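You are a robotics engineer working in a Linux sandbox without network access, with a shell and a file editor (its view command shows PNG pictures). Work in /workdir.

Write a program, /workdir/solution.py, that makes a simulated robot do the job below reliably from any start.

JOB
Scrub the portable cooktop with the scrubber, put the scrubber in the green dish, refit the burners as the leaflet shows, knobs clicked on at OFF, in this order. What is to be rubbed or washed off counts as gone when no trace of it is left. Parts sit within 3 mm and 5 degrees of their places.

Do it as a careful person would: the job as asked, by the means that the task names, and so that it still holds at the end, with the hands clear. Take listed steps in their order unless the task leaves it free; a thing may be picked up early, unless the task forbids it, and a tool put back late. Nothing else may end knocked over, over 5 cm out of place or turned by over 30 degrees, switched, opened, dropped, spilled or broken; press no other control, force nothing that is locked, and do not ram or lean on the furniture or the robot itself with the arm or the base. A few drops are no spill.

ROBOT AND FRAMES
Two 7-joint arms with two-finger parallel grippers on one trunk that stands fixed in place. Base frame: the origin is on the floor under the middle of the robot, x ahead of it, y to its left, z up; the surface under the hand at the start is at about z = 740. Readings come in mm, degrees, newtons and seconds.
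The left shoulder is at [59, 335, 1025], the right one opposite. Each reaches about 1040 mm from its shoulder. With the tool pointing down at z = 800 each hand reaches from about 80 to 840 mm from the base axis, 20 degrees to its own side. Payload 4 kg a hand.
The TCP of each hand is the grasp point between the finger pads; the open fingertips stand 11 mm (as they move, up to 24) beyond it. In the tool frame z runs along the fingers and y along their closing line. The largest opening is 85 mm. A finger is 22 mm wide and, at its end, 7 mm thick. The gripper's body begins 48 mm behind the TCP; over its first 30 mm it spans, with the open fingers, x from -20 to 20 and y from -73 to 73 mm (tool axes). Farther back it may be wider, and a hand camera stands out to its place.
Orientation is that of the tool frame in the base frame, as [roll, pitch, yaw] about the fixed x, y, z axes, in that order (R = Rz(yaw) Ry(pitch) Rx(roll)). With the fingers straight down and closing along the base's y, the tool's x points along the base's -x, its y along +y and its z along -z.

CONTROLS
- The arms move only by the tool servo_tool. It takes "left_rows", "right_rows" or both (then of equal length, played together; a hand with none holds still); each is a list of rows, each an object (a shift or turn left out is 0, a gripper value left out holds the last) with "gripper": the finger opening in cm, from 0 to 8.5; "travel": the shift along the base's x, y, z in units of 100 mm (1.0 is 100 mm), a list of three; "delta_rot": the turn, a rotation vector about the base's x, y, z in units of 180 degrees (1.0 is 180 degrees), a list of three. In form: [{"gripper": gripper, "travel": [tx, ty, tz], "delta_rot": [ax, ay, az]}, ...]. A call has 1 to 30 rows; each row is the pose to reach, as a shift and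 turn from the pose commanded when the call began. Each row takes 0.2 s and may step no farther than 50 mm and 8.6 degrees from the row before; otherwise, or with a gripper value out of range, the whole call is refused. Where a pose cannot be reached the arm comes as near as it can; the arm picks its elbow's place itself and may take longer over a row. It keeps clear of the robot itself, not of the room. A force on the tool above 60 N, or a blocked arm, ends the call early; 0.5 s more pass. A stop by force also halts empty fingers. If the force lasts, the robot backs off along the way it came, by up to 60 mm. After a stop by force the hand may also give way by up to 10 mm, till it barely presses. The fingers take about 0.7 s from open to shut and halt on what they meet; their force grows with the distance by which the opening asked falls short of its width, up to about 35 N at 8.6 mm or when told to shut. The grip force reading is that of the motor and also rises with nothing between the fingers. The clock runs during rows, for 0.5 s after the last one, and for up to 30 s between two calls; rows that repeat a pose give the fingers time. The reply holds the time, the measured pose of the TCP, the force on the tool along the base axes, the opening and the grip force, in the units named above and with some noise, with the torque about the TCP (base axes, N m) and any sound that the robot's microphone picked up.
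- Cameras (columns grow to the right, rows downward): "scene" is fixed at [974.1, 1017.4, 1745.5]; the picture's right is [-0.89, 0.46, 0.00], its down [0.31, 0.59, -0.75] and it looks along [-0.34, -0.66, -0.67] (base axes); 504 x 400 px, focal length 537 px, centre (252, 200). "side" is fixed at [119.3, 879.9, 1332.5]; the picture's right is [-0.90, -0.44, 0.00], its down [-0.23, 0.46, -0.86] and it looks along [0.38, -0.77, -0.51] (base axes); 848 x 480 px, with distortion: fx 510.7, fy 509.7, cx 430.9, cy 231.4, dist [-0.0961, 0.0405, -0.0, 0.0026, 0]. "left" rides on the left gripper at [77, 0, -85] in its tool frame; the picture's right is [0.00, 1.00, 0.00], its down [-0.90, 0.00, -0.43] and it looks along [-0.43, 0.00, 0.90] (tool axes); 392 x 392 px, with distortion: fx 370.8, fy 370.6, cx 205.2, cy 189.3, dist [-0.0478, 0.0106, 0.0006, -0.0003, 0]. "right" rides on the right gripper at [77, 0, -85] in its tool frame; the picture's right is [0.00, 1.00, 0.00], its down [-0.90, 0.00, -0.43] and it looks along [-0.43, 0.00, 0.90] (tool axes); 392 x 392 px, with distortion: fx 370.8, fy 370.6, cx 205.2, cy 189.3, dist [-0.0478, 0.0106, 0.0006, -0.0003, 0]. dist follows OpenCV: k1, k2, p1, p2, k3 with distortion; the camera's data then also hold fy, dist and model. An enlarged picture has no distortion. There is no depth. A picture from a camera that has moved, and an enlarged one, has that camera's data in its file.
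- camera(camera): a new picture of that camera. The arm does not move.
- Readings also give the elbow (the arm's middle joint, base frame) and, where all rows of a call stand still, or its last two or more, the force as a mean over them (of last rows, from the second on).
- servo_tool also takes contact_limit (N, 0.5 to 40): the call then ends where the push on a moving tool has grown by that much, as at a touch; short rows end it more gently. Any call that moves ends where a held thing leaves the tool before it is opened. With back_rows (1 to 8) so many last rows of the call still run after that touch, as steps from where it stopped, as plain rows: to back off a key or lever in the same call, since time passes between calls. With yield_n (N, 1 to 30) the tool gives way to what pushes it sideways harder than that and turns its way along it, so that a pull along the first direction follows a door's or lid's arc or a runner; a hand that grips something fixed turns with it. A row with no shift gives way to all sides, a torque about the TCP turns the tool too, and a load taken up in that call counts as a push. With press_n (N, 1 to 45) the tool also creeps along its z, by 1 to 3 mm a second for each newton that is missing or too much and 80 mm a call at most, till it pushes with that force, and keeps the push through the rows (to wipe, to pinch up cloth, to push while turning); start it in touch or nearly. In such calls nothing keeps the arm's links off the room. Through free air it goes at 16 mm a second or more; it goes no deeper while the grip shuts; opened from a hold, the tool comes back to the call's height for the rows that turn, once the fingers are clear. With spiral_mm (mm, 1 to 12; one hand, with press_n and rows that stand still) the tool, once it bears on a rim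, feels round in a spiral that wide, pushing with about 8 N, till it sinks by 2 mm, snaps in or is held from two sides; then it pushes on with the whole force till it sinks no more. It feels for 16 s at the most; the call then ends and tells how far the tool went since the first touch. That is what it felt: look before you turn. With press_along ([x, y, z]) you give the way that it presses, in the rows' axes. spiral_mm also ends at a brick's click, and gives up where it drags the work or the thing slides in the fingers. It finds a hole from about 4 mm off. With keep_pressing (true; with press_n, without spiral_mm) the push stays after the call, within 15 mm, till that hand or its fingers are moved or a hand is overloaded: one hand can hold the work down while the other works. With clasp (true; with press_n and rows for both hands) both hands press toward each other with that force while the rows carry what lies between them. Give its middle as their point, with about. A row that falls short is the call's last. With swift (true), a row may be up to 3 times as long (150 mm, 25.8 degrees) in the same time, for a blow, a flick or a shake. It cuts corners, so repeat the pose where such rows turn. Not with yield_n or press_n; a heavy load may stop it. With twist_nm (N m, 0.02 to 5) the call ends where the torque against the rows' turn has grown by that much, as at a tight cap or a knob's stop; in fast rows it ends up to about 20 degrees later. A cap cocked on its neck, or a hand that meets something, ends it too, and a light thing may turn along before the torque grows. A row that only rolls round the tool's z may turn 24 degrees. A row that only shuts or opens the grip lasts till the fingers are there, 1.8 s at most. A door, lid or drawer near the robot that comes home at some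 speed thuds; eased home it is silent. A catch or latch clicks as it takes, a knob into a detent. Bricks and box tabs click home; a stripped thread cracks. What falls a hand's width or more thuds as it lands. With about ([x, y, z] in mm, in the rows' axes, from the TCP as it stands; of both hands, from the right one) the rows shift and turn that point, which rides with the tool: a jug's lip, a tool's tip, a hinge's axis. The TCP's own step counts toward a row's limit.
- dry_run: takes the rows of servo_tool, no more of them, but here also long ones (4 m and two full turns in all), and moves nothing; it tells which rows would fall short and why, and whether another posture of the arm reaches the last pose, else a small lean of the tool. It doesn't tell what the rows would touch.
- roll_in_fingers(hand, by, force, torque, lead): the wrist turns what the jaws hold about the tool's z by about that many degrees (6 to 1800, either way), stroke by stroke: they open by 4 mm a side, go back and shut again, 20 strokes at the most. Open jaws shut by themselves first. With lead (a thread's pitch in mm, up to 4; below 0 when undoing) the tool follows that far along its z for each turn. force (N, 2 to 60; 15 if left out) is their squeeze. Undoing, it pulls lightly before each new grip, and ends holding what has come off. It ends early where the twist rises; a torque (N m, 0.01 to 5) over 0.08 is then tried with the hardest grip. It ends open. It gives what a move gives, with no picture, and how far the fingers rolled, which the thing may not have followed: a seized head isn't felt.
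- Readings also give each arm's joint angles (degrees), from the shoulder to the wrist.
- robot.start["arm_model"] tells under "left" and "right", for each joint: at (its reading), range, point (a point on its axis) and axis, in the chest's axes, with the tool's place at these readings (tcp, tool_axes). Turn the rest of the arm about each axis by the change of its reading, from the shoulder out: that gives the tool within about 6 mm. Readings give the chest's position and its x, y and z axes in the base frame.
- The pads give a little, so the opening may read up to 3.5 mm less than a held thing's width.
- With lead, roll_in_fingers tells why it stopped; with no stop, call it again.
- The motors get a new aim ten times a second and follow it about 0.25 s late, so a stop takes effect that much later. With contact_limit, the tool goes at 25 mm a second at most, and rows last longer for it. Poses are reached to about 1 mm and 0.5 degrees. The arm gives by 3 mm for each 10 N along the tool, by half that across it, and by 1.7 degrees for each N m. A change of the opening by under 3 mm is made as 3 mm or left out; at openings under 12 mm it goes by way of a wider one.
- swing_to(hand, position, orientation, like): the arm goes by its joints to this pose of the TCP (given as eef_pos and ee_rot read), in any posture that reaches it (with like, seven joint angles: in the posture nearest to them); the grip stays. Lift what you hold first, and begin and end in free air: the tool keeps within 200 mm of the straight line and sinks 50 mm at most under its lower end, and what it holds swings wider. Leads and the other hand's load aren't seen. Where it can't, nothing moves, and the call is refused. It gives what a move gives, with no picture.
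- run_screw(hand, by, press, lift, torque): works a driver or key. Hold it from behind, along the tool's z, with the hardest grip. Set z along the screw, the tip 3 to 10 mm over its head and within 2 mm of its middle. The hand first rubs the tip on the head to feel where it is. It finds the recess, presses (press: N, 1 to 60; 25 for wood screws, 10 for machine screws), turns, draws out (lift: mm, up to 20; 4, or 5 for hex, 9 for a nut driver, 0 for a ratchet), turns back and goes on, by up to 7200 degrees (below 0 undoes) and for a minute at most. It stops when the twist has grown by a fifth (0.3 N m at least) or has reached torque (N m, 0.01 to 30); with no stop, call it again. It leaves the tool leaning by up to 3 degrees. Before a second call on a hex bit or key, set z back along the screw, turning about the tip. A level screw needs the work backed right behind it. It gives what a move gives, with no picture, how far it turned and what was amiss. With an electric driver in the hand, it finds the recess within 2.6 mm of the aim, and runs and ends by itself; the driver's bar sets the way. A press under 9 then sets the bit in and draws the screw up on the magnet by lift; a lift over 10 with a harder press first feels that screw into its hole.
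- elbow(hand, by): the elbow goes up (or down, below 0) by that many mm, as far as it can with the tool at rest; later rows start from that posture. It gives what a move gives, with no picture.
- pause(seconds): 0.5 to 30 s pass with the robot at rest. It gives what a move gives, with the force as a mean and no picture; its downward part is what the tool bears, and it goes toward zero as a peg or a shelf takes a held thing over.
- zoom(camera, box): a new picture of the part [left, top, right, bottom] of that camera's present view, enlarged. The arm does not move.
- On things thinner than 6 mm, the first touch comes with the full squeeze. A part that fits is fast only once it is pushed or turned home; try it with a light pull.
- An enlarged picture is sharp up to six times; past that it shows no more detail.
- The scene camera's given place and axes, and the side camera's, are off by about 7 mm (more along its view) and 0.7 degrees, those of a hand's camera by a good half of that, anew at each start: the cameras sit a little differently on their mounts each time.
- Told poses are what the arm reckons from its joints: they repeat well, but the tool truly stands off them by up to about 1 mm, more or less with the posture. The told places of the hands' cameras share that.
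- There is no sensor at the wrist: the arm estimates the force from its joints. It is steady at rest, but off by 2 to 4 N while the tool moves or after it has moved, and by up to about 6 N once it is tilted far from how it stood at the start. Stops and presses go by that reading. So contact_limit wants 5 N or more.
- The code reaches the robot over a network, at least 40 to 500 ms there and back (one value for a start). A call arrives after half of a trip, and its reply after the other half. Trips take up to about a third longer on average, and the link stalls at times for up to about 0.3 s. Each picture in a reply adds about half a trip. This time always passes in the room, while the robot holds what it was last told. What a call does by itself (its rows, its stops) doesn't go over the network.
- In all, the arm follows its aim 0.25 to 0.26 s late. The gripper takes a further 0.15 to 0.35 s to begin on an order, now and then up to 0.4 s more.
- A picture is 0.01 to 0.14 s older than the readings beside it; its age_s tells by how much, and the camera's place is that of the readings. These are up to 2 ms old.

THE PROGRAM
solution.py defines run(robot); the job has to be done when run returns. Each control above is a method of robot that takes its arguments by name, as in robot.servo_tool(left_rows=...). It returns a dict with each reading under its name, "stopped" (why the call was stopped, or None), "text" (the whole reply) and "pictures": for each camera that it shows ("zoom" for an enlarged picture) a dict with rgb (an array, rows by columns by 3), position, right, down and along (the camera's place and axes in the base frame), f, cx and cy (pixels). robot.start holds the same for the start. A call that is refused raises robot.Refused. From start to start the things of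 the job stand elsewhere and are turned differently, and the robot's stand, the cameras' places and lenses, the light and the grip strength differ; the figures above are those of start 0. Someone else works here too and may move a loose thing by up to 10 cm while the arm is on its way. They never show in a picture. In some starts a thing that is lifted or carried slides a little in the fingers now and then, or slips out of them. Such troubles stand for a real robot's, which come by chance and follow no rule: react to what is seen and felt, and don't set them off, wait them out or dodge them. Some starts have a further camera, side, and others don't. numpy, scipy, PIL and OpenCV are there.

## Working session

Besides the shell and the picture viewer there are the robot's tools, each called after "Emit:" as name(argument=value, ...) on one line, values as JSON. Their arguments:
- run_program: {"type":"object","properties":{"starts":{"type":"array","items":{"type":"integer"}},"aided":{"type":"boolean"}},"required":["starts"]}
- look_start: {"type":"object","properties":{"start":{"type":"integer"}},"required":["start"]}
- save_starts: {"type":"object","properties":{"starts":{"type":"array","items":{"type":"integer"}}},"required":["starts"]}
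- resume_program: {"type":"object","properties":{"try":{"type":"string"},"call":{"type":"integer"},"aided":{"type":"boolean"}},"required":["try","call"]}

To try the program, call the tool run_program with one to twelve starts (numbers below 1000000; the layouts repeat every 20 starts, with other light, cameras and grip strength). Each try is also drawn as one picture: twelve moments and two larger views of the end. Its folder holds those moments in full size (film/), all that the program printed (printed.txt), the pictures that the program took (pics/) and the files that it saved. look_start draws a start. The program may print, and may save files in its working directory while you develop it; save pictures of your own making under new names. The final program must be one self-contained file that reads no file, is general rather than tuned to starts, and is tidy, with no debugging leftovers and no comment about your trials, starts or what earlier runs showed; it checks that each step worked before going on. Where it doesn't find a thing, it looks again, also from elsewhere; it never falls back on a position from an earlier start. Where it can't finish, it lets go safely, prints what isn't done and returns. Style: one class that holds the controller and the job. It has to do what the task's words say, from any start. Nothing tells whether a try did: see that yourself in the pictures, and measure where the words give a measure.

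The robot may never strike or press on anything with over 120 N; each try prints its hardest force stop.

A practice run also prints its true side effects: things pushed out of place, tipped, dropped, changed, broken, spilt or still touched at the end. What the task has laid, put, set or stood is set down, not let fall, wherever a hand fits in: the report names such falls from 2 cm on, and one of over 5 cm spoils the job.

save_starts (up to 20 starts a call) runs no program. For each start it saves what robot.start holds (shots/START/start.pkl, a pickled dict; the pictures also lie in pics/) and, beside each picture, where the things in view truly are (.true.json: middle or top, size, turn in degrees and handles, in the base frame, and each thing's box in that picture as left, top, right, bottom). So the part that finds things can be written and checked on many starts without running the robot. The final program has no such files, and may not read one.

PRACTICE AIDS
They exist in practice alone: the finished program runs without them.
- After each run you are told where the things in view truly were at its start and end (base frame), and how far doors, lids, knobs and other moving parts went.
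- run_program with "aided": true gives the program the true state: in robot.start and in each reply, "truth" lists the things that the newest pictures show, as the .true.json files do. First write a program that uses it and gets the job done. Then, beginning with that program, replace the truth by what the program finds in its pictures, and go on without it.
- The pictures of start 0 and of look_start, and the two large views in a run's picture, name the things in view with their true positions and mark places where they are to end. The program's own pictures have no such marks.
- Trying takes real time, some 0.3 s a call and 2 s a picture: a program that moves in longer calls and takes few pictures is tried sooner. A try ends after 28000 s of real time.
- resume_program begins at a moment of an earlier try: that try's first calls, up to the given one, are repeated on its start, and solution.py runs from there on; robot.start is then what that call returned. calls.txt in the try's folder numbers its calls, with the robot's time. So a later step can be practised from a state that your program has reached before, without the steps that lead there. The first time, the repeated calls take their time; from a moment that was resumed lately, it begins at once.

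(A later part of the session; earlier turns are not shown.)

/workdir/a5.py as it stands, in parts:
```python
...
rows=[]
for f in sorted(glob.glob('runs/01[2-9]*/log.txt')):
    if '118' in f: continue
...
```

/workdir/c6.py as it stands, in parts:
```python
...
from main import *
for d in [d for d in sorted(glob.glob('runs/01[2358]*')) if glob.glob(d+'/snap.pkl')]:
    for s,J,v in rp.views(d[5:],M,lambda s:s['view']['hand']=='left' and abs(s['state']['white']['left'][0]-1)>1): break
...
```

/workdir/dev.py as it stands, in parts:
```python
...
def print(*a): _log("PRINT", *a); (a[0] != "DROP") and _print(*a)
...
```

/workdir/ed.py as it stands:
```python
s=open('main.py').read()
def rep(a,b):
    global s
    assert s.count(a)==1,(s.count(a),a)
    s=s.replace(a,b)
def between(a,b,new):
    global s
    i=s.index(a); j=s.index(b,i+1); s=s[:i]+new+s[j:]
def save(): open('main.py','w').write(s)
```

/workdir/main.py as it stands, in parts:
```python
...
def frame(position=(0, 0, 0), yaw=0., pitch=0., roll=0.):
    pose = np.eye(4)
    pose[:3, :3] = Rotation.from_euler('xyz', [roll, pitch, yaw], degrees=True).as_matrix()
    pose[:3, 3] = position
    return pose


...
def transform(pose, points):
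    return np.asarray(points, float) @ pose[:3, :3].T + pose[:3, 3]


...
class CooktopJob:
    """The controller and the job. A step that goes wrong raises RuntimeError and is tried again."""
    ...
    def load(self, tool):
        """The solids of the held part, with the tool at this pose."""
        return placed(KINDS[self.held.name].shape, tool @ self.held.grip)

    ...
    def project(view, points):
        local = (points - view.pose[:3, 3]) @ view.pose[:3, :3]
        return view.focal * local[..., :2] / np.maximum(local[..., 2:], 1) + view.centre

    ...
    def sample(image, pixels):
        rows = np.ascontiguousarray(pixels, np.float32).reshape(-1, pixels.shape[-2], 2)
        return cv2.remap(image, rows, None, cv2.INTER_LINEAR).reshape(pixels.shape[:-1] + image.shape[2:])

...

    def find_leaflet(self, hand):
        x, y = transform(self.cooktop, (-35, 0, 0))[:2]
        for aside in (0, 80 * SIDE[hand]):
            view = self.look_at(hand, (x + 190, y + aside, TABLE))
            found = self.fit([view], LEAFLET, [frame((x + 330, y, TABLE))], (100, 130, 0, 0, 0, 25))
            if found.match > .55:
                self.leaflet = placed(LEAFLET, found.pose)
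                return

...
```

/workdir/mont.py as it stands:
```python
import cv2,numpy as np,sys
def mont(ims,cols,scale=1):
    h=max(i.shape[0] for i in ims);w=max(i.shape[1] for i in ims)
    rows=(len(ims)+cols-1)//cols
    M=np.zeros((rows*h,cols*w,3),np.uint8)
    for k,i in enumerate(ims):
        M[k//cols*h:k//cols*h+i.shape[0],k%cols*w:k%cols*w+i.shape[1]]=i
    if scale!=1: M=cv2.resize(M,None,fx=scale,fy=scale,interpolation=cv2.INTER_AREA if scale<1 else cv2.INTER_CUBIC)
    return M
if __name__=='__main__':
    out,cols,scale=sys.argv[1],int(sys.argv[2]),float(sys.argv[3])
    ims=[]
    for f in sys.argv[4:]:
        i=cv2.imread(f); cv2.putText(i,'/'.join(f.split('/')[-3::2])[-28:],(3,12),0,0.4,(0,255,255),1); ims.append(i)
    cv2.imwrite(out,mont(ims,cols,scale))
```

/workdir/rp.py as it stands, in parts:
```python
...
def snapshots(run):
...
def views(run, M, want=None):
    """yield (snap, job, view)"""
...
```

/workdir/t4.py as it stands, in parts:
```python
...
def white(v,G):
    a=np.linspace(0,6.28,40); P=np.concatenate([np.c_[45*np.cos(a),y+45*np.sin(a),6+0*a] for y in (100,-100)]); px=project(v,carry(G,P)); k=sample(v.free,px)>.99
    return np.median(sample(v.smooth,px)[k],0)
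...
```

Emit:
run_program(starts=[131,132,133,134,135,136,137,139])

```text
start 131: the program ran to its end; ended at 472 s after 254 calls; force stops 0; side effects: none; picture: runs/019_start131/film.png
truly, at the start (base frame, mm): scrubber middle [675.0, -289.0, 762.0], turned -2.0 degrees; portable cooktop middle [480.0, 170.0, 783.0], turned -92.0 degrees; green dish top [580.0, -114.0, 749.0], turned -90.0 degrees; large burner head middle [494.0, 540.0, 755.0], turned -90.0 degrees; large burner cap middle [494.0, 445.0, 752.0], turned -90.0 degrees; pan support middle [375.0, 490.0, 771.0], turned -90.0 degrees; small burner head middle [492.0, -119.0, 755.0], turned -90.0 degrees; small burner cap middle [496.0, -200.0, 752.0], turned 9.0 degrees; pan support middle [374.0, -170.0, 771.0], turned -90.0 degrees; burner knob middle [581.0, 477.0, 758.0], turned 33.0 degrees; burner knob middle [716.0, 389.0, 754.0], turned -118.0 degrees; scrubber tray middle [461.0, -169.0, 745.0], turned -90.0 degrees; green dish middle [580.0, -114.0, 752.0], turned -90.0 degrees; knob tray middle [462.0, 490.0, 745.0], turned -90.0 degrees
truly, at the end (base frame, mm): scrubber middle [580.0, -113.0, 771.0], turned -60.0 degrees; portable cooktop middle [480.0, 170.0, 783.0], turned -92.0 degrees; green dish top [580.0, -114.0, 749.0], turned -90.0 degrees; large burner head middle [519.0, 268.0, 822.0], turned -122.0 degrees; large burner cap middle [519.0, 268.0, 835.0], turned -122.0 degrees; pan support middle [518.0, 267.0, 830.0], turned -92.0 degrees; small burner head middle [510.0, 68.0, 822.0], turned -77.0 degrees; small burner cap middle [511.0, 68.0, 835.0], turned 6.0 degrees; pan support middle [510.0, 68.0, 830.0], turned -92.0 degrees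; burner knob middle [390.0, 318.0, 820.0], turned -92.0 degrees; burner knob middle [379.0, 28.0, 820.0], turned -92.0 degrees; knob tray middle [462.0, 490.0, 745.0], turned -90.0 degrees; scrubber tray middle [461.0, -169.0, 745.0], turned -90.0 degrees; green dish middle [580.0, -114.0, 752.0], turned -90.0 degrees
The job is done.

start 132: the program ran to its end; ended at 384 s after 252 calls; force stops 0; side effects: none; picture: runs/019_start132/film.png
truly, at the start (base frame, mm): scrubber middle [569.0, -397.0, 762.0], turned 35.0 degrees; portable cooktop middle [493.0, 105.0, 783.0], turned -91.0 degrees; green dish top [635.0, -161.0, 749.0], turned -90.0 degrees; large burner head middle [553.0, 499.0, 755.0], turned -96.0 degrees; large burner cap middle [542.0, 405.0, 752.0], turned -96.0 degrees; pan support middle [429.0, 462.0, 771.0], turned -96.0 degrees; small burner head middle [547.0, -167.0, 755.0], turned -90.0 degrees; small burner cap middle [547.0, -262.0, 752.0], turned -90.0 degrees; pan support middle [428.0, -218.0, 771.0], turned -90.0 degrees; burner knob middle [628.0, 525.0, 758.0], turned -154.0 degrees; burner knob middle [625.0, 395.0, 758.0], turned -61.0 degrees; scrubber tray middle [515.0, -217.0, 745.0], turned -90.0 degrees; green dish middle [635.0, -161.0, 752.0], turned -90.0 degrees; knob tray middle [515.0, 453.0, 745.0], turned -96.0 degrees; portable cooktop leaflet middle [841.0, 150.0, 873.0], turned -88.0 degrees
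truly, at the end (base frame, mm): scrubber middle [636.0, -161.0, 771.0], turned 105.0 degrees; portable cooktop middle [493.0, 105.0, 783.0], turned -91.0 degrees; green dish top [635.0, -161.0, 749.0], turned -90.0 degrees; large burner head middle [528.0, 205.0, 822.0], turned -127.0 degrees; large burner cap middle [528.0, 205.0, 835.0], turned -127.0 degrees; pan support middle [528.0, 204.0, 830.0], turned -91.0 degrees; small burner head middle [527.0, 4.0, 822.0], turned -90.0 degrees; small burner cap middle [526.0, 5.0, 835.0], turned -90.0 degrees; pan support middle [526.0, 5.0, 830.0], turned -91.0 degrees; burner knob middle [396.0, -39.0, 820.0], turned -91.0 degrees; burner knob middle [399.0, 251.0, 820.0], turned -91.0 degrees; knob tray middle [515.0, 453.0, 745.0], turned -96.0 degrees; scrubber tray middle [515.0, -217.0, 745.0], turned -90.0 degrees; green dish middle [635.0, -161.0, 752.0], turned -90.0 degrees
The job is done.

start 133: the program ran to its end; ended at 408 s after 255 calls; force stops 0; side effects: none; picture: runs/019_start133/film.png
truly, at the start (base frame, mm): scrubber middle [506.0, -405.0, 766.0], turned -2.0 degrees; portable cooktop middle [417.0, 9.0, 783.0], turned -92.0 degrees; green dish top [527.0, -279.0, 749.0], turned -93.0 degrees; large burner head middle [434.0, 385.0, 755.0], turned -88.0 degrees; large burner cap middle [451.0, 288.0, 752.0], turned 2.0 degrees; pan support middle [317.0, 331.0, 771.0], turned -88.0 degrees; small burner head middle [450.0, -292.0, 755.0], turned 2.0 degrees; small burner cap middle [424.0, -353.0, 752.0], turned -8.0 degrees; pan support middle [318.0, -324.0, 771.0], turned -93.0 degrees; burner knob middle [511.0, 504.0, 754.0], turned -36.0 degrees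; burner knob middle [515.0, 391.0, 758.0], turned 78.0 degrees; green dish middle [527.0, -279.0, 752.0], turned -93.0 degrees; scrubber tray middle [404.0, -328.0, 745.0], turned -93.0 degrees; knob tray middle [404.0, 334.0, 745.0], turned -88.0 degrees; portable cooktop leaflet middle [753.0, 52.0, 873.0], turned -98.0 degrees
truly, at the end (base frame, mm): scrubber middle [528.0, -279.0, 771.0], turned 90.0 degrees; portable cooktop middle [417.0, 9.0, 783.0], turned -92.0 degrees; green dish top [527.0, -279.0, 749.0], turned -93.0 degrees; large burner head middle [455.0, 107.0, 822.0], turned -135.0 degrees; large burner cap middle [454.0, 107.0, 835.0], turned -30.0 degrees; pan support middle [455.0, 107.0, 830.0], turned -2.0 degrees; small burner cap middle [448.0, -92.0, 835.0], turned 5.0 degrees; pan support middle [449.0, -92.0, 830.0], turned -92.0 degrees; burner knob middle [316.0, -133.0, 820.0], turned -92.0 degrees; burner knob middle [326.0, 157.0, 820.0], turned -92.0 degrees; green dish middle [527.0, -279.0, 752.0], turned -93.0 degrees; scrubber tray middle [404.0, -328.0, 745.0], turned -93.0 degrees; knob tray middle [404.0, 333.0, 745.0], turned -88.0 degrees
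The job is done.

start 134: the program ran to its end; ended at 477 s after 296 calls; force stops 0; side effects: none; picture: runs/019_start134/film.png
truly, at the start (base frame, mm): scrubber middle [414.0, -467.0, 762.0], turned 33.0 degrees; portable cooktop middle [377.0, 66.0, 783.0], turned -91.0 degrees; green dish top [546.0, -211.0, 749.0], turned -93.0 degrees; large burner head middle [436.0, 434.0, 755.0], turned -90.0 degrees; large burner cap middle [436.0, 339.0, 752.0], turned -90.0 degrees; pan support middle [317.0, 384.0, 771.0], turned -90.0 degrees; small burner head middle [458.0, -212.0, 755.0], turned -93.0 degrees; small burner cap middle [453.0, -307.0, 752.0], turned -93.0 degrees; pan support middle [344.0, -265.0, 771.0], turned -90.0 degrees; burner knob middle [637.0, 482.0, 754.0], turned 99.0 degrees; burner knob middle [519.0, 338.0, 758.0], turned -55.0 degrees; green dish middle [546.0, -211.0, 752.0], turned -93.0 degrees; scrubber tray middle [423.0, -260.0, 745.0], turned -93.0 degrees; knob tray middle [404.0, 384.0, 745.0], turned -90.0 degrees; portable cooktop leaflet middle [726.0, 118.0, 873.0], turned -81.0 degrees
truly, at the end (base frame, mm): scrubber middle [546.0, -211.0, 771.0], turned 105.0 degrees; portable cooktop middle [377.0, 66.0, 783.0], turned -91.0 degrees; green dish top [546.0, -211.0, 749.0], turned -93.0 degrees; large burner head middle [413.0, 165.0, 822.0], turned -125.0 degrees; large burner cap middle [413.0, 165.0, 835.0], turned -152.0 degrees; pan support middle [413.0, 164.0, 830.0], turned -91.0 degrees; small burner head middle [409.0, -34.0, 822.0], turned -94.0 degrees; small burner cap middle [409.0, -35.0, 835.0], turned -79.0 degrees; pan support middle [409.0, -35.0, 830.0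], turned 89.0 degrees; burner knob middle [278.0, -77.0, 820.0], turned -91.0 degrees; burner knob middle [283.0, 212.0, 820.0], turned -91.0 degrees; knob tray middle [404.0, 384.0, 745.0], turned -90.0 degrees; scrubber tray middle [423.0, -260.0, 745.0], turned -93.0 degrees; green dish middle [546.0, -211.0, 752.0], turned -93.0 degrees
fit the large head on the large burner: the large head is no longer where it was
fit the large head on the large burner: the large head slipped out of the fingers
The job is done.

start 135: the program ran to its end; ended at 431 s after 259 calls; force stops 0; side effects: none; picture: runs/019_start135/film.png
truly, at the start (base frame, mm): scrubber middle [641.0, -495.0, 762.0], turned -94.0 degrees; portable cooktop middle [387.0, -44.0, 783.0], turned -91.0 degrees; green dish top [532.0, -315.0, 749.0], turned -90.0 degrees; large burner head middle [444.0, 340.0, 755.0], turned -85.0 degrees; large burner cap middle [452.0, 245.0, 752.0], turned -85.0 degrees; pan support middle [330.0, 280.0, 771.0], turned -85.0 degrees; small burner head middle [444.0, -320.0, 755.0], turned -90.0 degrees; small burner cap middle [445.0, -379.0, 752.0], turned 0.0 degrees; pan support middle [325.0, -370.0, 771.0], turned -90.0 degrees; burner knob middle [522.0, 377.0, 758.0], turned 36.0 degrees; burner knob middle [535.0, 209.0, 758.0], turned 55.0 degrees; scrubber tray middle [412.0, -370.0, 745.0], turned -90.0 degrees; green dish middle [532.0, -315.0, 752.0], turned -90.0 degrees; knob tray middle [417.0, 287.0, 745.0], turned -85.0 degrees; portable cooktop leaflet middle [748.0, -76.0, 873.0], turned -79.0 degrees
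truly, at the end (base frame, mm): scrubber middle [532.0, -315.0, 771.0], turned -90.0 degrees; portable cooktop middle [387.0, -44.0, 783.0], turned -91.0 degrees; green dish top [532.0, -315.0, 749.0], turned -90.0 degrees; large burner head middle [424.0, 55.0, 822.0], turned -116.0 degrees; large burner cap middle [423.0, 55.0, 835.0], turned -101.0 degrees; pan support middle [423.0, 54.0, 830.0], turned -1.0 degrees; small burner head middle [420.0, -145.0, 822.0], turned -136.0 degrees; small burner cap middle [419.0, -145.0, 835.0], turned 14.0 degrees; pan support middle [419.0, -145.0, 830.0], turned -1.0 degrees; burner knob middle [288.0, -187.0, 820.0], turned -91.0 degrees; burner knob middle [294.0, 103.0, 820.0], turned -91.0 degrees; green dish middle [532.0, -315.0, 752.0], turned -90.0 degrees; scrubber tray middle [412.0, -370.0, 745.0], turned -90.0 degrees; knob tray middle [417.0, 287.0, 745.0], turned -85.0 degrees
The job is done.

start 136: the program ran to its end; ended at 561 s after 288 calls; force stops 0; side effects: none; picture: runs/019_start136/film.png
truly, at the start (base frame, mm): scrubber middle [526.0, -303.0, 766.0], turned -148.0 degrees; portable cooktop middle [440.0, 96.0, 783.0], turned -90.0 degrees; green dish top [548.0, -181.0, 749.0], turned -92.0 degrees; large burner head middle [440.0, 481.0, 755.0], turned -89.0 degrees; large burner cap middle [441.0, 386.0, 752.0], turned -89.0 degrees; pan support middle [322.0, 429.0, 771.0], turned -89.0 degrees; small burner head middle [460.0, -183.0, 755.0], turned -92.0 degrees; small burner cap middle [457.0, -278.0, 752.0], turned -92.0 degrees; pan support middle [340.0, -230.0, 771.0], turned -92.0 degrees; burner knob middle [720.0, 458.0, 754.0], turned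 133.0 degrees; burner knob middle [546.0, 364.0, 758.0], turned 53.0 degrees; green dish middle [548.0, -181.0, 752.0], turned -92.0 degrees; scrubber tray middle [427.0, -232.0, 745.0], turned -92.0 degrees; portable cooktop leaflet middle [733.0, 149.0, 873.0], turned -84.0 degrees
truly, at the end (base frame, mm): scrubber middle [548.0, -180.0, 771.0], turned -75.0 degrees; portable cooktop middle [440.0, 96.0, 783.0], turned -90.0 degrees; green dish top [548.0, -181.0, 749.0], turned -92.0 degrees; large burner head middle [475.0, 197.0, 822.0], turned -119.0 degrees; large burner cap middle [475.0, 196.0, 835.0], turned -119.0 degrees; pan support middle [474.0, -5.0, 830.0], turned -90.0 degrees; small burner head middle [474.0, -4.0, 822.0], turned -91.0 degrees; small burner cap middle [474.0, -4.0, 835.0], turned -91.0 degrees; pan support middle [474.0, 195.0, 830.0], turned 90.0 degrees; burner knob middle [344.0, -49.0, 820.0], turned -90.0 degrees; burner knob middle [344.0, 241.0, 820.0], turned -90.0 degrees; knob tray middle [409.0, 430.0, 745.0], turned -89.0 degrees; scrubber tray middle [427.0, -232.0, 745.0], turned -92.0 degrees; green dish middle [548.0, -181.0, 752.0], turned -92.0 degrees
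The job is done.

start 137: the program ran to its end; ended at 402 s after 262 calls; force stops 0; side effects: none; picture: runs/019_start137/film.png
truly, at the start (base frame, mm): scrubber middle [631.0, -371.0, 766.0], turned -83.0 degrees; portable cooktop middle [558.0, 19.0, 783.0], turned -91.0 degrees; green dish top [618.0, -262.0, 749.0], turned -83.0 degrees; large burner head middle [532.0, 387.0, 755.0], turned -90.0 degrees; large burner cap middle [532.0, 292.0, 752.0], turned -90.0 degrees; pan support middle [413.0, 337.0, 771.0], turned -90.0 degrees; small burner head middle [531.0, -278.0, 755.0], turned -83.0 degrees; small burner cap middle [562.0, -352.0, 752.0], turned 8.0 degrees; pan support middle [419.0, -342.0, 771.0], turned -83.0 degrees; burner knob middle [680.0, 482.0, 754.0], turned 116.0 degrees; burner knob middle [615.0, 292.0, 758.0], turned -55.0 degrees; knob tray middle [500.0, 337.0, 745.0], turned -90.0 degrees; scrubber tray middle [505.0, -332.0, 745.0], turned -83.0 degrees; green dish middle [618.0, -262.0, 752.0], turned -83.0 degrees
truly, at the end (base frame, mm): scrubber middle [618.0, -262.0, 771.0], turned -75.0 degrees; portable cooktop middle [558.0, 19.0, 783.0], turned -91.0 degrees; green dish top [618.0, -262.0, 749.0], turned -83.0 degrees; large burner head middle [595.0, 118.0, 822.0], turned -111.0 degrees; large burner cap middle [595.0, 118.0, 835.0], turned -61.0 degrees; pan support middle [595.0, 118.0, 830.0], turned -1.0 degrees; small burner head middle [591.0, -82.0, 822.0], turned -69.0 degrees; small burner cap middle [590.0, -82.0, 835.0], turned 22.0 degrees; pan support middle [590.0, -82.0, 830.0], turned -2.0 degrees; burner knob middle [459.0, -124.0, 820.0], turned -91.0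 degrees; burner knob middle [466.0, 166.0, 820.0], turned -91.0 degrees; scrubber tray middle [505.0, -332.0, 745.0], turned -83.0 degrees; knob tray middle [500.0, 337.0, 745.0], turned -90.0 degrees; green dish middle [618.0, -262.0, 752.0], turned -83.0 degrees
fit the large head on the large burner: the large head is no longer where it was
The job is done.

start 139: the program ran to its end; ended at 427 s after 262 calls; force stops 0; side effects: none; picture: runs/019_start139/film.png
truly, at the start (base frame, mm): scrubber middle [533.0, -380.0, 766.0], turned -90.0 degrees; portable cooktop middle [414.0, 13.0, 783.0], turned -92.0 degrees; green dish top [534.0, -270.0, 749.0], turned -90.0 degrees; large burner head middle [453.0, 399.0, 755.0], turned -91.0 degrees; large burner cap middle [451.0, 304.0, 752.0], turned -91.0 degrees; pan support middle [333.0, 351.0, 771.0], turned -91.0 degrees; small burner head middle [446.0, -274.0, 755.0], turned -90.0 degrees; small burner cap middle [445.0, -369.0, 752.0], turned -90.0 degrees; pan support middle [326.0, -323.0, 771.0], turned -90.0 degrees; burner knob middle [545.0, 422.0, 758.0], turned -147.0 degrees; burner knob middle [567.0, 306.0, 758.0], turned -159.0 degrees; green dish middle [534.0, -270.0, 752.0], turned -90.0 degrees; scrubber tray middle [413.0, -323.0, 745.0], turned -90.0 degrees; knob tray middle [420.0, 349.0, 745.0], turned -91.0 degrees; portable cooktop leaflet middle [742.0, -32.0, 873.0], turned -88.0 degrees
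truly, at the end (base frame, mm): scrubber middle [534.0, -269.0, 771.0], turned -75.0 degrees; portable cooktop middle [414.0, 13.0, 783.0], turned -92.0 degrees; green dish top [534.0, -270.0, 749.0], turned -91.0 degrees; large burner head middle [451.0, 112.0, 822.0], turned -137.0 degrees; large burner cap middle [451.0, 112.0, 835.0], turned -123.0 degrees; pan support middle [451.0, 112.0, 830.0], turned -92.0 degrees; small burner head middle [445.0, -88.0, 822.0], turned -92.0 degrees; small burner cap middle [445.0, -88.0, 835.0], turned -77.0 degrees; pan support middle [445.0, -88.0, 830.0], turned -92.0 degrees; burner knob middle [314.0, -129.0, 820.0], turned -92.0 degrees; burner knob middle [322.0, 161.0, 820.0], turned -92.0 degrees; green dish middle [534.0, -270.0, 752.0], turned -91.0 degrees; scrubber tray middle [413.0, -323.0, 745.0], turned -91.0 degrees; knob tray middle [420.0, 349.0, 745.0], turned -91.0 degrees
The job is done.
```

View /workdir/runs/019_start133/film.png

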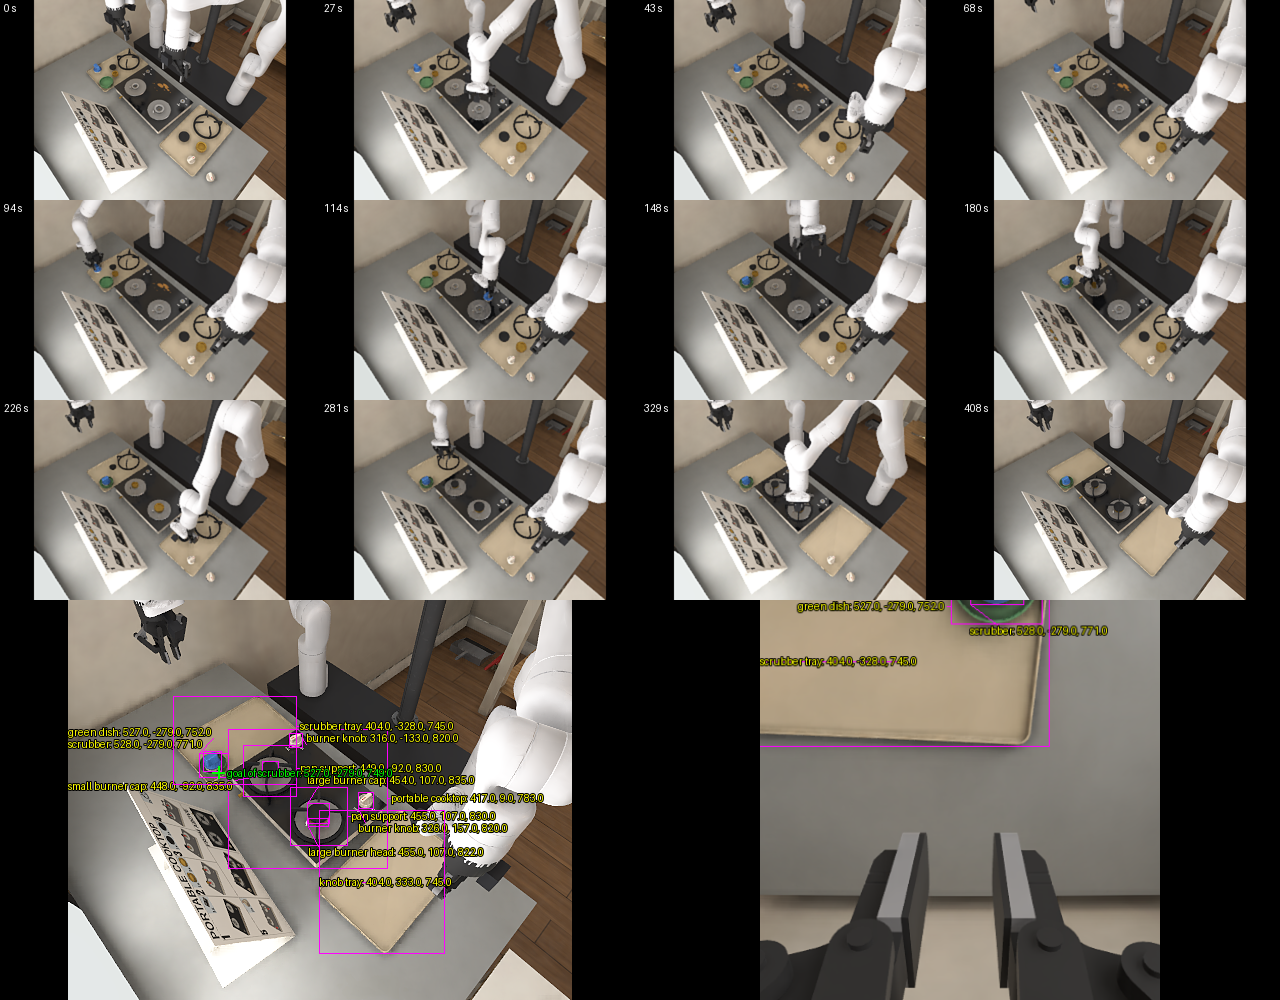

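```bash
cd /workdir; ls v | head -40; ls runs | head -30 | tr '\n' ' '; ls runs/019_start133 runs/019_start133/film
```

```text
1.txt
2.txt
a.png
a1.png
a2.png
a3.png
a4.png
a5.png
a6.png
b.png
c.png
d.png
002_start0 003_start0 004_start0 005_start0 006_start0 007_start0 008_start21 008_start23 008_start25 008_start26 008_start27 008_start28 008_start29 008_start31 008_start34 008_start35 008_start36 008_start37 009_start25 010_start0 011_start101 011_start102 011_start103 011_start104 012_start105 012_start106 012_start107 012_start108 012_start109 012_start110 runs/019_start133:
calls.txt
film
film.png
log.txt
pics
printed.txt
rec.pkl
snap.pkl
solution.py

runs/019_start133/film:
00_0s.png
01_27s.png
02_43s.png
03_68s.png
04_94s.png
05_114s.png
06_148s.png
07_180s.png
08_226s.png
09_281s.png
10_329s.png
11_408s.png
```

```bash
cd /workdir && cat > c9.py <<'E'
import main as M, rp, glob, numpy as np, cv2
from main import *
from mont import mont
seen={}; 
for d in sorted(glob.glob('runs/01[2-9]*'),reverse=True):
    k=int(d.split('start')[1])%20
    if k in seen or not glob.glob(d+'/snap.pkl'): continue
    sn=rp.snapshots(d[5:]); L=[s['state']['leaflet'] for s in sn if s['state'].get('leaflet')]
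    if not L: continue
    s,J,v=next(rp.views(d[5:],M,lambda s:'find_leaflet' in s['who']))
    t,y=np.meshgrid(np.linspace(1,0,130),np.linspace(210,-210,300),indexing='ij')
    P=transform(L[0][0][2],np.dstack([-96+151*t,y,265*t]))
    im=J.sample(v.raw,J.project(v,P)); im=(255*(im/255.)**.7).astype(np.uint8); cv2.putText(im,str(k),(2,12),0,.45,(0,0,255),1); seen[k]=im
cv2.imwrite('v/a.png',mont([seen[k] for k in sorted(seen)],5,1.)); print(sorted(seen))
E
python c9.py; for r in runs/00[2-7]*; do echo $r $(ls $r/pics | grep -c zoom.png); done
```

```text
[0, 1, 2, 3, 4, 5, 6, 7, 8, 9, 10, 11, 12, 13, 14, 15, 16, 17, 18, 19]
runs/002_start0 8
runs/003_start0 21
runs/004_start0 0
runs/005_start0 76
runs/006_start0 7
runs/007_start0 48
```

View /workdir/v/a.png

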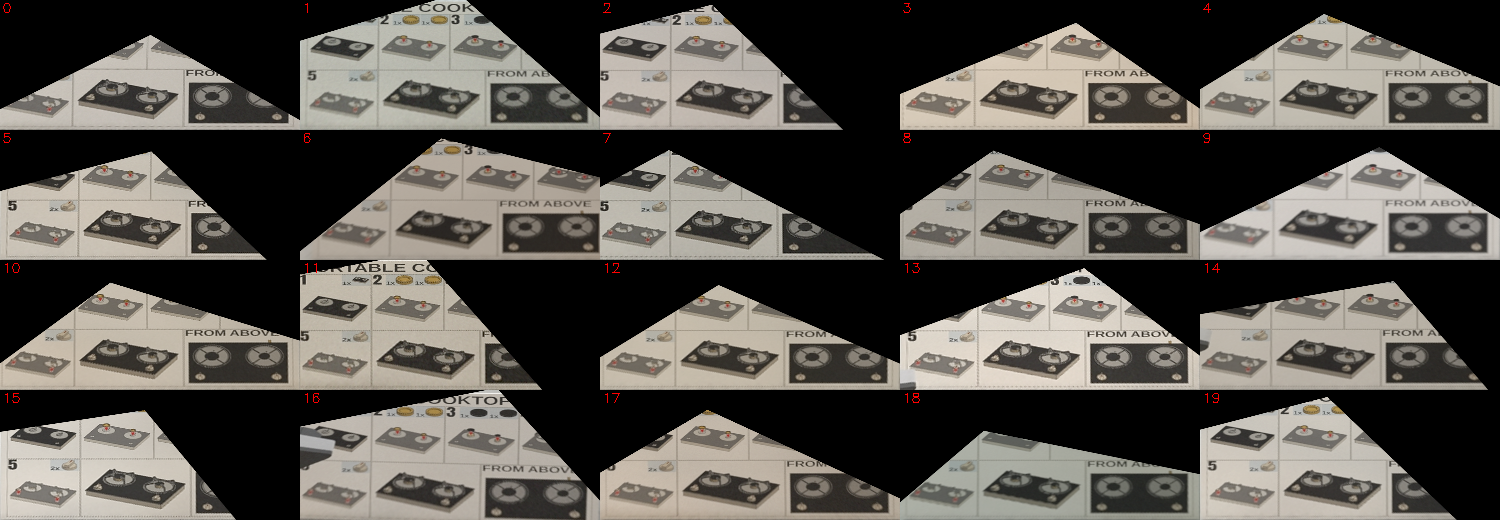

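```bash
cd /workdir && cat > c10.py <<'E'
import main as M, rp, glob, numpy as np, cv2, sys
from main import *
from mont import mont
ims=[[],[]]
for run in sys.argv[1:]:
    vs=list(rp.views(run,M,lambda s:'stains' in s['who']))
    for k,(s,J,v) in enumerate((vs[0],vs[-1])):
        u,w=np.mgrid[95:-180:-.9,195:-195:-.9]
        im=J.sample(v.raw,J.project(v,transform(J.cooktop,np.dstack([u,w,0*u])))).astype(np.float32)
        im=im/J.white[v.hand][::-1]; im=np.clip(255*(im*1.6)**.8,0,255).astype(np.uint8); cv2.putText(im,run[-3:]+(' before',' after')[k],(3,14),0,.5,(0,0,255),1); ims[k].append(im)
cv2.imwrite('v/a.png',mont(ims[0]+ims[1],len(ims[0]),1.))
E
python c10.py 019_start132 019_start135 019_start137
```

```text
(no output)
```

View /workdir/v/a.png

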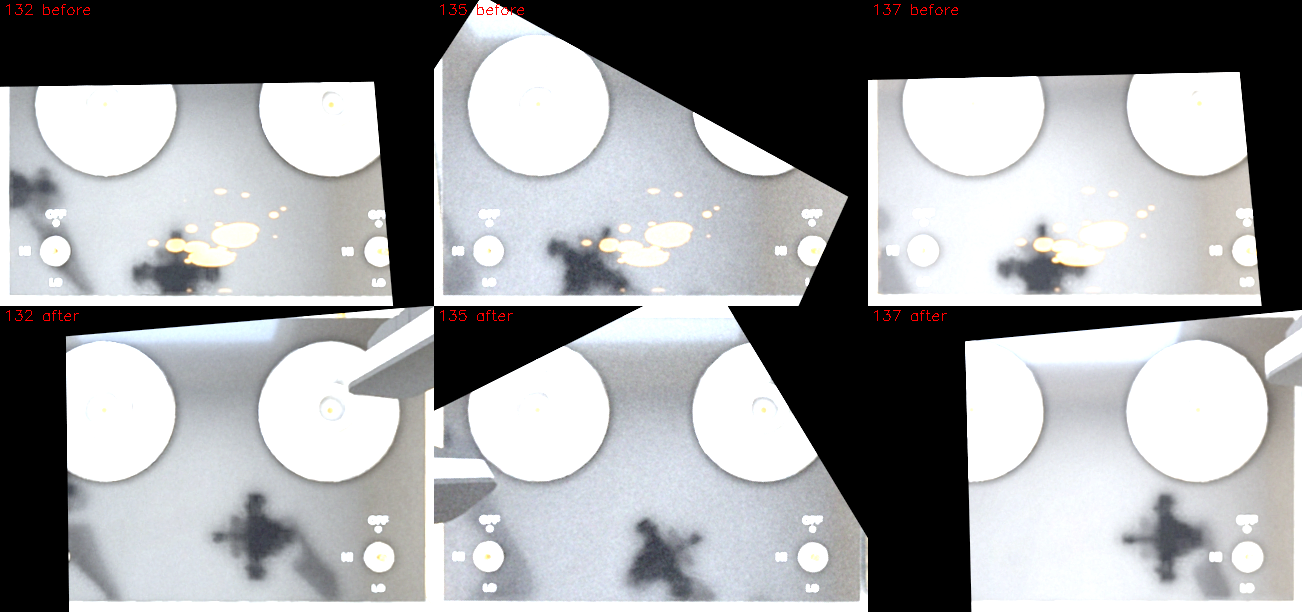

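```bash
cd /workdir && python - <<'E'
import ed
ed.rep("except (RuntimeError, self.robot.Refused) as trouble:","except (RuntimeError, ValueError, cv2.error, self.robot.Refused) as trouble:")
ed.save()
E
cat > x4.py <<'E'

# ---- experiment: bad aim at the first try / a check that fails once
_line_up, _confirm, _grip = CooktopJob.line_up, CooktopJob.confirm, CooktopJob.measure_grip
_done = set()
def _mode(self): return int(round(self.robot.start['truth'][0]['centre'][0])) * 0 + _MODES[int(round(next(t for t in self.robot.start['truth'] if t['name'] == 'portable cooktop')['centre'][0]))]
def _once(*key):
    new = key not in _done; _done.add(key); return new
def _bad(self, shape, site, seats):
    seat = _line_up(self, shape, site, seats)
    if seat is not None and _mode(self) == 0 and _once('aim', self.held.name, len(self.fitted)):
        off = {'scrubber': 20, 'knob': 2.5 + 1.5 * (len(self.fitted) - 6), 'support': 3 + 3 * (len(self.fitted) - 4)}.get(self.held.name, 3 + 1.5 * (len(self.fitted) % 2))
        print('DROP', 'bad aim', self.held.name, off); seat = frame((off * .6, off * .8, 0)) @ seat
    return seat
def _fail(self, hand, name, seat, slack):
    if _mode(self) == 1 and _once('confirm', name) : print('DROP', 'failed check', name); slack = -1
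    return _confirm(self, hand, name, seat, slack)
def _blind(self, view):
    if _mode(self) == 2 and len(self.fitted) in (0, 3, 4, 6) and (_once('a', self.held.name) or _once('b', self.held.name)): raise RuntimeError('injected: not seen')
    return _grip(self, view)
CooktopJob.line_up, CooktopJob.confirm, CooktopJob.measure_grip = _bad, _fail, _blind
_MODES = {459: 0, 480: 1, 471: 2}
E
cat main.py dev.py x4.py > solution.py; python - <<'E'
import pickle
for r in ('017_start21','017_start26','017_start28'):
    st=pickle.load(open(f'/workdir/runs/{r}/rec.pkl','rb'))[0]; print([t['centre'] for t in st['truth'] if t['name']=='portable cooktop'])
E
```

```text
[[459.0, 66.0, 783.0]]
[[480.0, 56.0, 783.0]]
[[471.0, 9.0, 783.0]]
```

Emit:
run_program(starts=[21,26,28], aided=true)

```text
start 21: the program ran to its end; ended at 772 s after 419 calls; force stops 0; side effects: none; picture: runs/020_start21/film.png
truly, at the start (base frame, mm): scrubber middle [504.0, -355.0, 766.0], turned -13.0 degrees; portable cooktop middle [459.0, 66.0, 783.0], turned -91.0 degrees; green dish top [506.0, -216.0, 749.0], turned -92.0 degrees; large burner head middle [444.0, 440.0, 755.0], turned -90.0 degrees; large burner cap middle [444.0, 345.0, 752.0], turned -90.0 degrees; pan support middle [325.0, 390.0, 771.0], turned -90.0 degrees; small burner head middle [426.0, -228.0, 755.0], turned -91.0 degrees; small burner cap middle [424.0, -323.0, 752.0], turned -91.0 degrees; pan support middle [306.0, -276.0, 771.0], turned -91.0 degrees; burner knob middle [558.0, 557.0, 754.0], turned -89.0 degrees; burner knob middle [515.0, 371.0, 758.0], turned -65.0 degrees; green dish middle [506.0, -216.0, 752.0], turned -92.0 degrees; scrubber tray middle [393.0, -278.0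, 745.0], turned -91.0 degrees; knob tray middle [412.0, 390.0, 745.0], turned -90.0 degrees; portable cooktop leaflet middle [755.0, 74.0, 873.0], turned -92.0 degrees
truly, at the end (base frame, mm): scrubber middle [506.0, -216.0, 771.0], turned -75.0 degrees; portable cooktop middle [447.0, 55.0, 783.0], turned -86.0 degrees; green dish top [506.0, -216.0, 749.0], turned -92.0 degrees; large burner head middle [474.0, 157.0, 822.0], turned -114.0 degrees; large burner cap middle [473.0, 157.0, 835.0], turned -99.0 degrees; pan support middle [474.0, 158.0, 830.0], turned 94.0 degrees; small burner head middle [489.0, -42.0, 822.0], turned -87.0 degrees; small burner cap middle [488.0, -42.0, 835.0], turned -72.0 degrees; pan support middle [489.0, -42.0, 830.0], turned -85.0 degrees; burner knob middle [362.0, -96.0, 820.0], turned -85.0 degrees; burner knob middle [340.0, 193.0, 820.0], turned -86.0 degrees; knob tray middle [412.0, 390.0, 745.0], turned -90.0 degrees; scrubber tray middle [393.0, -278.0, 745.0], turned -91.0 degrees; green dish middle [506.0, -216.0, 752.0], turned -92.0 degrees
put the scrubber in the dish: the scrubber did not come down on the floor of the dish
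fit the small head on the small burner: the small head did not drop into its seat
fit the large head on the large burner: the large head did not drop into its seat
fit the large cap on the large burner: the large cap did not drop into its seat
fit the small cap on the small burner: the small cap did not drop into its seat
fit the support on the large burner: the support does not sit as it should
fit the knob on the large stem: the knob does not sit as it should
fit the knob on the large stem: the right arm did not get to where it was sent
fit the knob on the large stem: the knob slipped out of the fingers
fit the knob on the large stem: the large stem is not where it was
fit the knob on the small stem: the knob does not sit as it should
The job is done.

start 26: the program ran to its end; ended at 981 s after 548 calls; force stops 0; side effects: none; picture: runs/020_start26/film.png
truly, at the start (base frame, mm): scrubber middle [448.0, -459.0, 762.0], turned -91.0 degrees; portable cooktop middle [480.0, 56.0, 783.0], turned -89.0 degrees; green dish top [582.0, -215.0, 749.0], turned -90.0 degrees; large burner head middle [493.0, 413.0, 755.0], turned 4.0 degrees; large burner cap middle [481.0, 340.0, 752.0], turned -88.0 degrees; pan support middle [361.0, 380.0, 771.0], turned -88.0 degrees; small burner head middle [494.0, -220.0, 755.0], turned -90.0 degrees; small burner cap middle [510.0, -327.0, 752.0], turned 42.0 degrees; pan support middle [375.0, -270.0, 771.0], turned -90.0 degrees; burner knob middle [587.0, 478.0, 758.0], turned 70.0 degrees; burner knob middle [594.0, 319.0, 758.0], turned 39.0 degrees; knob tray middle [448.0, 384.0, 745.0], turned -88.0 degrees; portable cooktop leaflet middle [794.0, 117.0, 873.0], turned -101.0 degrees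; scrubber tray middle [462.0, -270.0, 745.0], turned -90.0 degrees; green dish middle [582.0, -215.0, 752.0], turned -90.0 degrees
truly, at the end (base frame, mm): scrubber middle [582.0, -215.0, 771.0], turned -75.0 degrees; portable cooktop middle [473.0, 49.0, 783.0], turned -86.0 degrees; large burner head middle [499.0, 151.0, 822.0], turned -83.0 degrees; large burner cap middle [498.0, 151.0, 835.0], turned -86.0 degrees; pan support middle [499.0, 151.0, 830.0], turned -86.0 degrees; small burner head middle [514.0, -48.0, 822.0], turned -104.0 degrees; small burner cap middle [514.0, -48.0, 835.0], turned 26.0 degrees; pan support middle [513.0, -48.0, 830.0], turned -86.0 degrees; burner knob middle [388.0, -102.0, 820.0], turned -86.0 degrees; burner knob middle [366.0, 187.0, 820.0], turned -86.0 degrees; knob tray middle [448.0, 384.0, 745.0], turned -88.0 degrees; scrubber tray middle [462.0, -270.0, 745.0], turned -90.0 degrees
put the scrubber in the dish: the scrubber does not sit as it should
fit the small head on the small burner: the small head does not sit as it should
fit the small head on the small burner: the small head slipped out of the fingers
fit the large head on the large burner: the large head does not sit as it should
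fit the large cap on the large burner: the large cap does not sit as it should
fit the small cap on the small burner: the small cap does not sit as it should
fit the support on the small burner: the support does not sit as it should
fit the knob on the large stem: the knob does not sit as it should
fit the knob on the large stem: the knob slipped out of the fingers
fit the knob on the large stem: the large stem is not where it was
The job is done.

start 28: the program ran to its end; ended at 811 s after 423 calls; force stops 0; side effects: none; picture: runs/020_start28/film.png
truly, at the start (base frame, mm): scrubber middle [586.0, -359.0, 766.0], turned 15.0 degrees; portable cooktop middle [471.0, 9.0, 783.0], turned -88.0 degrees; green dish top [588.0, -266.0, 749.0], turned -88.0 degrees; large burner head middle [505.0, 399.0, 755.0], turned 90.0 degrees; large burner cap middle [505.0, 281.0, 752.0], turned 41.0 degrees; pan support middle [378.0, 345.0, 771.0], turned -92.0 degrees; small burner head middle [501.0, -275.0, 755.0], turned -88.0 degrees; small burner cap middle [512.0, -357.0, 752.0], turned -15.0 degrees; pan support middle [384.0, -329.0, 771.0], turned -88.0 degrees; burner knob middle [597.0, 402.0, 758.0], turned 126.0 degrees; burner knob middle [601.0, 313.0, 758.0], turned 125.0 degrees; scrubber tray middle [471.0, -326.0, 745.0], turned -88.0 degrees; knob tray middle [465.0, 342.0, 745.0], turned -92.0 degrees; green dish middle [588.0, -266.0, 752.0], turned -88.0 degrees
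truly, at the end (base frame, mm): scrubber middle [589.0, -266.0, 771.0], turned 105.0 degrees; portable cooktop middle [471.0, 9.0, 783.0], turned -88.0 degrees; green dish top [588.0, -266.0, 749.0], turned -88.0 degrees; large burner head middle [502.0, 111.0, 822.0], turned 47.0 degrees; large burner cap middle [502.0, 110.0, 835.0], turned 57.0 degrees; pan support middle [501.0, 110.0, 830.0], turned -88.0 degrees; small burner head middle [508.0, -89.0, 822.0], turned -85.0 degrees; small burner cap middle [508.0, -89.0, 835.0], turned 18.0 degrees; pan support middle [508.0, -90.0, 830.0], turned 2.0 degrees; burner knob middle [370.0, 151.0, 820.0], turned -89.0 degrees; burner knob middle [379.0, -138.0, 820.0], turned -89.0 degrees; scrubber tray middle [471.0, -326.0, 745.0], turned -88.0 degrees; knob tray middle [465.0, 342.0, 745.0], turned -92.0 degrees; green dish middle [588.0, -266.0, 752.0], turned -88.0 degrees
scrub the cooktop: injected: not seen
scrub the cooktop: injected: not seen
fit the small head on the small burner: injected: not seen
fit the small head on the small burner: injected: not seen
fit the small cap on the small burner: injected: not seen
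fit the small cap on the small burner: injected: not seen
fit the support on the small burner: injected: not seen
fit the support on the small burner: injected: not seen
fit the knob on the large stem: injected: not seen
fit the knob on the large stem: injected: not seen
The job is done.
```

```bash
cd /workdir && grep -E "DROP|LOWER|measure confirm|PRINT" runs/020_start21/log.txt | sed -E 's/, /,/g; s/  +/ /g' | cut -c1-150 | tail -42; n=$(grep -n "bad aim knob" runs/020_start21/log.txt | head -1 | cut -d: -f1); sed -n "$n,+34p" runs/020_start21/log.txt | grep -v -E "zoom|loose|look_at" | sed -E 's/play<//; s/, /,/g; s/ q \[[-0-9,]*\]//' | cut -c1-260
```

```text
 LOWER small head 0.6 [0.6,0.2,0.6,0.1,-0.1,0.0]
 fit measure confirm [491.7,-33.5,811.4,-0.0,-0.0,-165.7] d [-0.5,-0.4,0.9,-0.0,-0.0,0.0] match 0.82
PRINT DROP bad aim large head 4.5
 LOWER large head 8.8 [0.3,0.1,8.8,-0.0,-0.1,0.0]
PRINT fit the large head on the large burner: the large head did not drop into its seat
 LOWER large head 0.9 [0.6,0.3,0.9,-0.1,-0.2,0.0]
 fit measure confirm [495.1,166.6,810.9,-0.0,-0.0,164.3] d [-0.1,-0.7,0.5,-0.0,-0.0,-0.0] match 0.78
PRINT DROP bad aim large cap 3.0
 LOWER large cap 3.7 [-0.4,-0.8,3.7,0.2,-0.0,0.0]
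PRINT fit the large cap on the large burner: the large cap did not drop into its seat
 LOWER large cap -0.0 [0.2,0.2,-0.0,-0.0,-0.2,0.0]
 fit measure confirm [495.2,166.3,826.9,-0.0,-0.0,164.3] d [-0.7,-0.5,0.4,-0.0,-0.0,-0.0] match 0.85
PRINT DROP bad aim small cap 4.5
 LOWER small cap 6.4 [0.4,0.1,6.4,0.1,0.1,0.0]
PRINT fit the small cap on the small burner: the small cap did not drop into its seat
 LOWER small cap 0.7 [0.3,0.1,0.7,-0.0,0.1,0.0]
 fit measure confirm [491.8,-33.8,827.0,-0.0,-0.0,-165.7] d [-0.3,-0.0,0.6,0.0,-0.0,0.0] match 0.88
PRINT DROP bad aim support 3
 LOWER support 1.4 [-0.5,-0.8,1.4,0.1,0.1,0.0]
 fit measure confirm [492.7,-34.0,802.2,-0.0,-0.0,-135.6] d [1.2,0.3,0.2,-0.0,-0.0,0.1] match 0.54
PRINT DROP bad aim support 6
 LOWER support 2.4 [-0.6,-1.1,3.1,-0.7,0.5,0.0]
 fit measure confirm [494.2,165.5,802.2,-0.0,-0.0,-135.6] d [5.7,0.7,0.2,-0.0,-0.0,0.1] match 0.54
PRINT fit the support on the large burner: the support does not sit as it should
 LOWER support 1.5 [0.8,-1.0,1.7,-0.3,-0.0,0.2]
 fit measure confirm [495.1,164.9,802.6,-0.0,-0.0,-135.3] d [-0.2,1.1,0.6,-0.0,-0.0,0.4] match 0.53
PRINT DROP bad aim knob 2.5
 LOWER knob 9.7 [-0.0,-0.4,9.7,0.1,-0.1,0.1]
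 fit measure confirm [365.3,212.4,806.3,0.0,0.0,-0.5] d [-1.4,-2.0,0.4,0.0,-0.0,0.2] match 0.78
PRINT fit the knob on the large stem: the knob does not sit as it should
PRINT fit the knob on the large stem: the right arm did not get to where it was sent
PRINT fit the knob on the large stem: the knob slipped out of the fingers
PRINT fit the knob on the large stem: the large stem is not where it was
 LOWER knob 3.4 [0.2,0.1,3.4,-0.0,0.2,0.0]
 fit measure confirm [340.2,192.9,805.9,-0.0,0.0,4.3] d [-0.2,-0.2,0.1,-0.0,-0.0,-0.0] match 0.8
PRINT DROP bad aim knob 4.0
 LOWER knob 10.7 [-0.3,-0.6,10.7,0.1,0.1,0.4]
 fit measure confirm [363.5,-96.7,807.1,-0.0,0.0,5.1] d [-2.4,-3.3,0.9,0.0,-0.0,0.8] match 0.73
PRINT fit the knob on the small stem: the knob does not sit as it should
 LOWER knob 2.4 [0.7,0.2,2.4,0.1,-0.3,0.2]
 fit measure confirm [362.2,-96.2,806.1,-0.0,0.0,4.5] d [0.3,0.0,0.2,-0.0,-0.0,0.2] match 0.77
PRINT The job is done.
PRINT DROP bad aim knob 2.5
#282 487.3 move<lower l 2 [366.1,214.9,860.9] [-179.9,-0.1,-0.7] F [0.6,-1.6,2.1] w 12.0 
#283 488.8 move<lower l 7 [366.6,214.2,855.8] [-179.9,-0.1,-0.6] F [0.8,-1.0,3.5] w 12.0 ["stopped in row 4 (left hand): the force on the tool changed by as much as was asked; the commanded pose now lies on the row's line,as far along as th"]
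    LOWER knob 9.7 [-0.0,-0.4,9.7,0.1,-0.1,0.1]
#284 491.4 press<refit l 10 [366.7,213.8,854.7] [179.7,0.0,-0.7] F [-3.9,-0.4,24.8] w 12.0 
#285 495.3 press<refit l 10 [365.4,212.2,846.6] [-179.5,-1.5,-0.7] F [0.2,-1.2,2.6] w 12.0 ['the left tool went since the first touch: [-1.5,-1.3,-8.1]','heard: snap','stopped in row 10 (left hand): it sank and bears again,or is held from two sides; the comman
#286 496.8 jaws<release l 1 [365.4,212.2,846.6] [-179.5,-1.5,-0.7] F [0.0,-0.7,1.9] w 26.0 
#287 498.2 move<rise l 4 [365.3,212.5,916.5] [-179.6,-1.6,-0.7] F [-1.0,-0.7,-0.4] w 26.0 
    fit measure confirm [365.3,212.4,806.3,0.0,0.0,-0.5] d [-1.4,-2.0,0.4,0.0,-0.0,0.2] match 0.78
PRINT fit the knob on the large stem: the knob does not sit as it should
#290 501.3 jaws<recover l 1 [365.3,212.5,916.4] [-179.5,-1.5,-0.7] F [-0.9,-0.9,-0.7] w 42.0 
#291 502.1 move<rise l 1 [365.4,212.6,933.9] [-179.6,-1.6,-0.7] F [-0.7,-0.4,0.2] w 42.0 
#304 542.2 park<travel l 20 [499.5,460.1,1080.3] [-179.9,-0.1,-90.2] F [-1.4,-0.4,-0.1] w 85.2 
#305 544.4 park<travel<pick l 0 [499.9,459.9,1079.9] [-179.9,-0.1,-90.2] F [-0.8,-0.6,0.2] w 85.2 
#306 548.3 travel<pick r 16 [363.0,212.8,971.2] [179.8,-0.3,-0.7] F [0.9,-1.7,0.7] w 33.5 
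#307 549.6 move<pick r 3 [365.0,213.7,886.7] [180.0,-0.3,-0.6] F [1.6,0.1,0.6] w 33.5 
    fit measure pick [364.4,212.6,806.1,-0.0,-0.3,-0.9] d [-0.8,-0.2,0.6,-0.0,0.0,-0.2] match 0.78
#310 554.0 move<close_on r 8 [363.7,212.7,847.5] [-179.8,-0.6,-1.1] F [1.8,-1.0,-0.2] w 33.5 
#311 555.3 jaws<close_on r 1 [363.5,212.3,847.0] [-179.8,-0.6,-1.0] F [1.9,-1.1,0.0] w 12.0 
#312 556.5 move<pick r 3 [361.1,210.5,848.5] [179.4,0.0,-0.5] F [1.2,1.8,-19.1] w 12.0 
#313 558.5 travel<line_up r 4 [356.6,207.2,851.3] [177.0,1.9,0.6] F [-0.7,2.5,-17.3] w 12.5 ['stops so far: 1','stopped in row 4 (right hand): the arm was blocked; the commanded pose is now the measured one']
PRINT fit the knob on the large stem: the right arm did not get to where it was sent
#314 560.7 move<rise r 5 [351.1,198.7,878.8] [172.3,5.1,1.1] F [1.9,1.2,-1.6] w 0.0 ['stops so far: 2','stopped in row 5 (right hand): the arm was blocked; the commanded pose is now the measured one']
PRINT fit the knob on the large stem: the knob slipped out of the fingers
#315 562.0 jaws<recover r 1 [349.4,198.6,869.9] [172.1,5.4,1.1] F [0.8,1.0,0.4] w 16.0 ['stops so far: 2']
```

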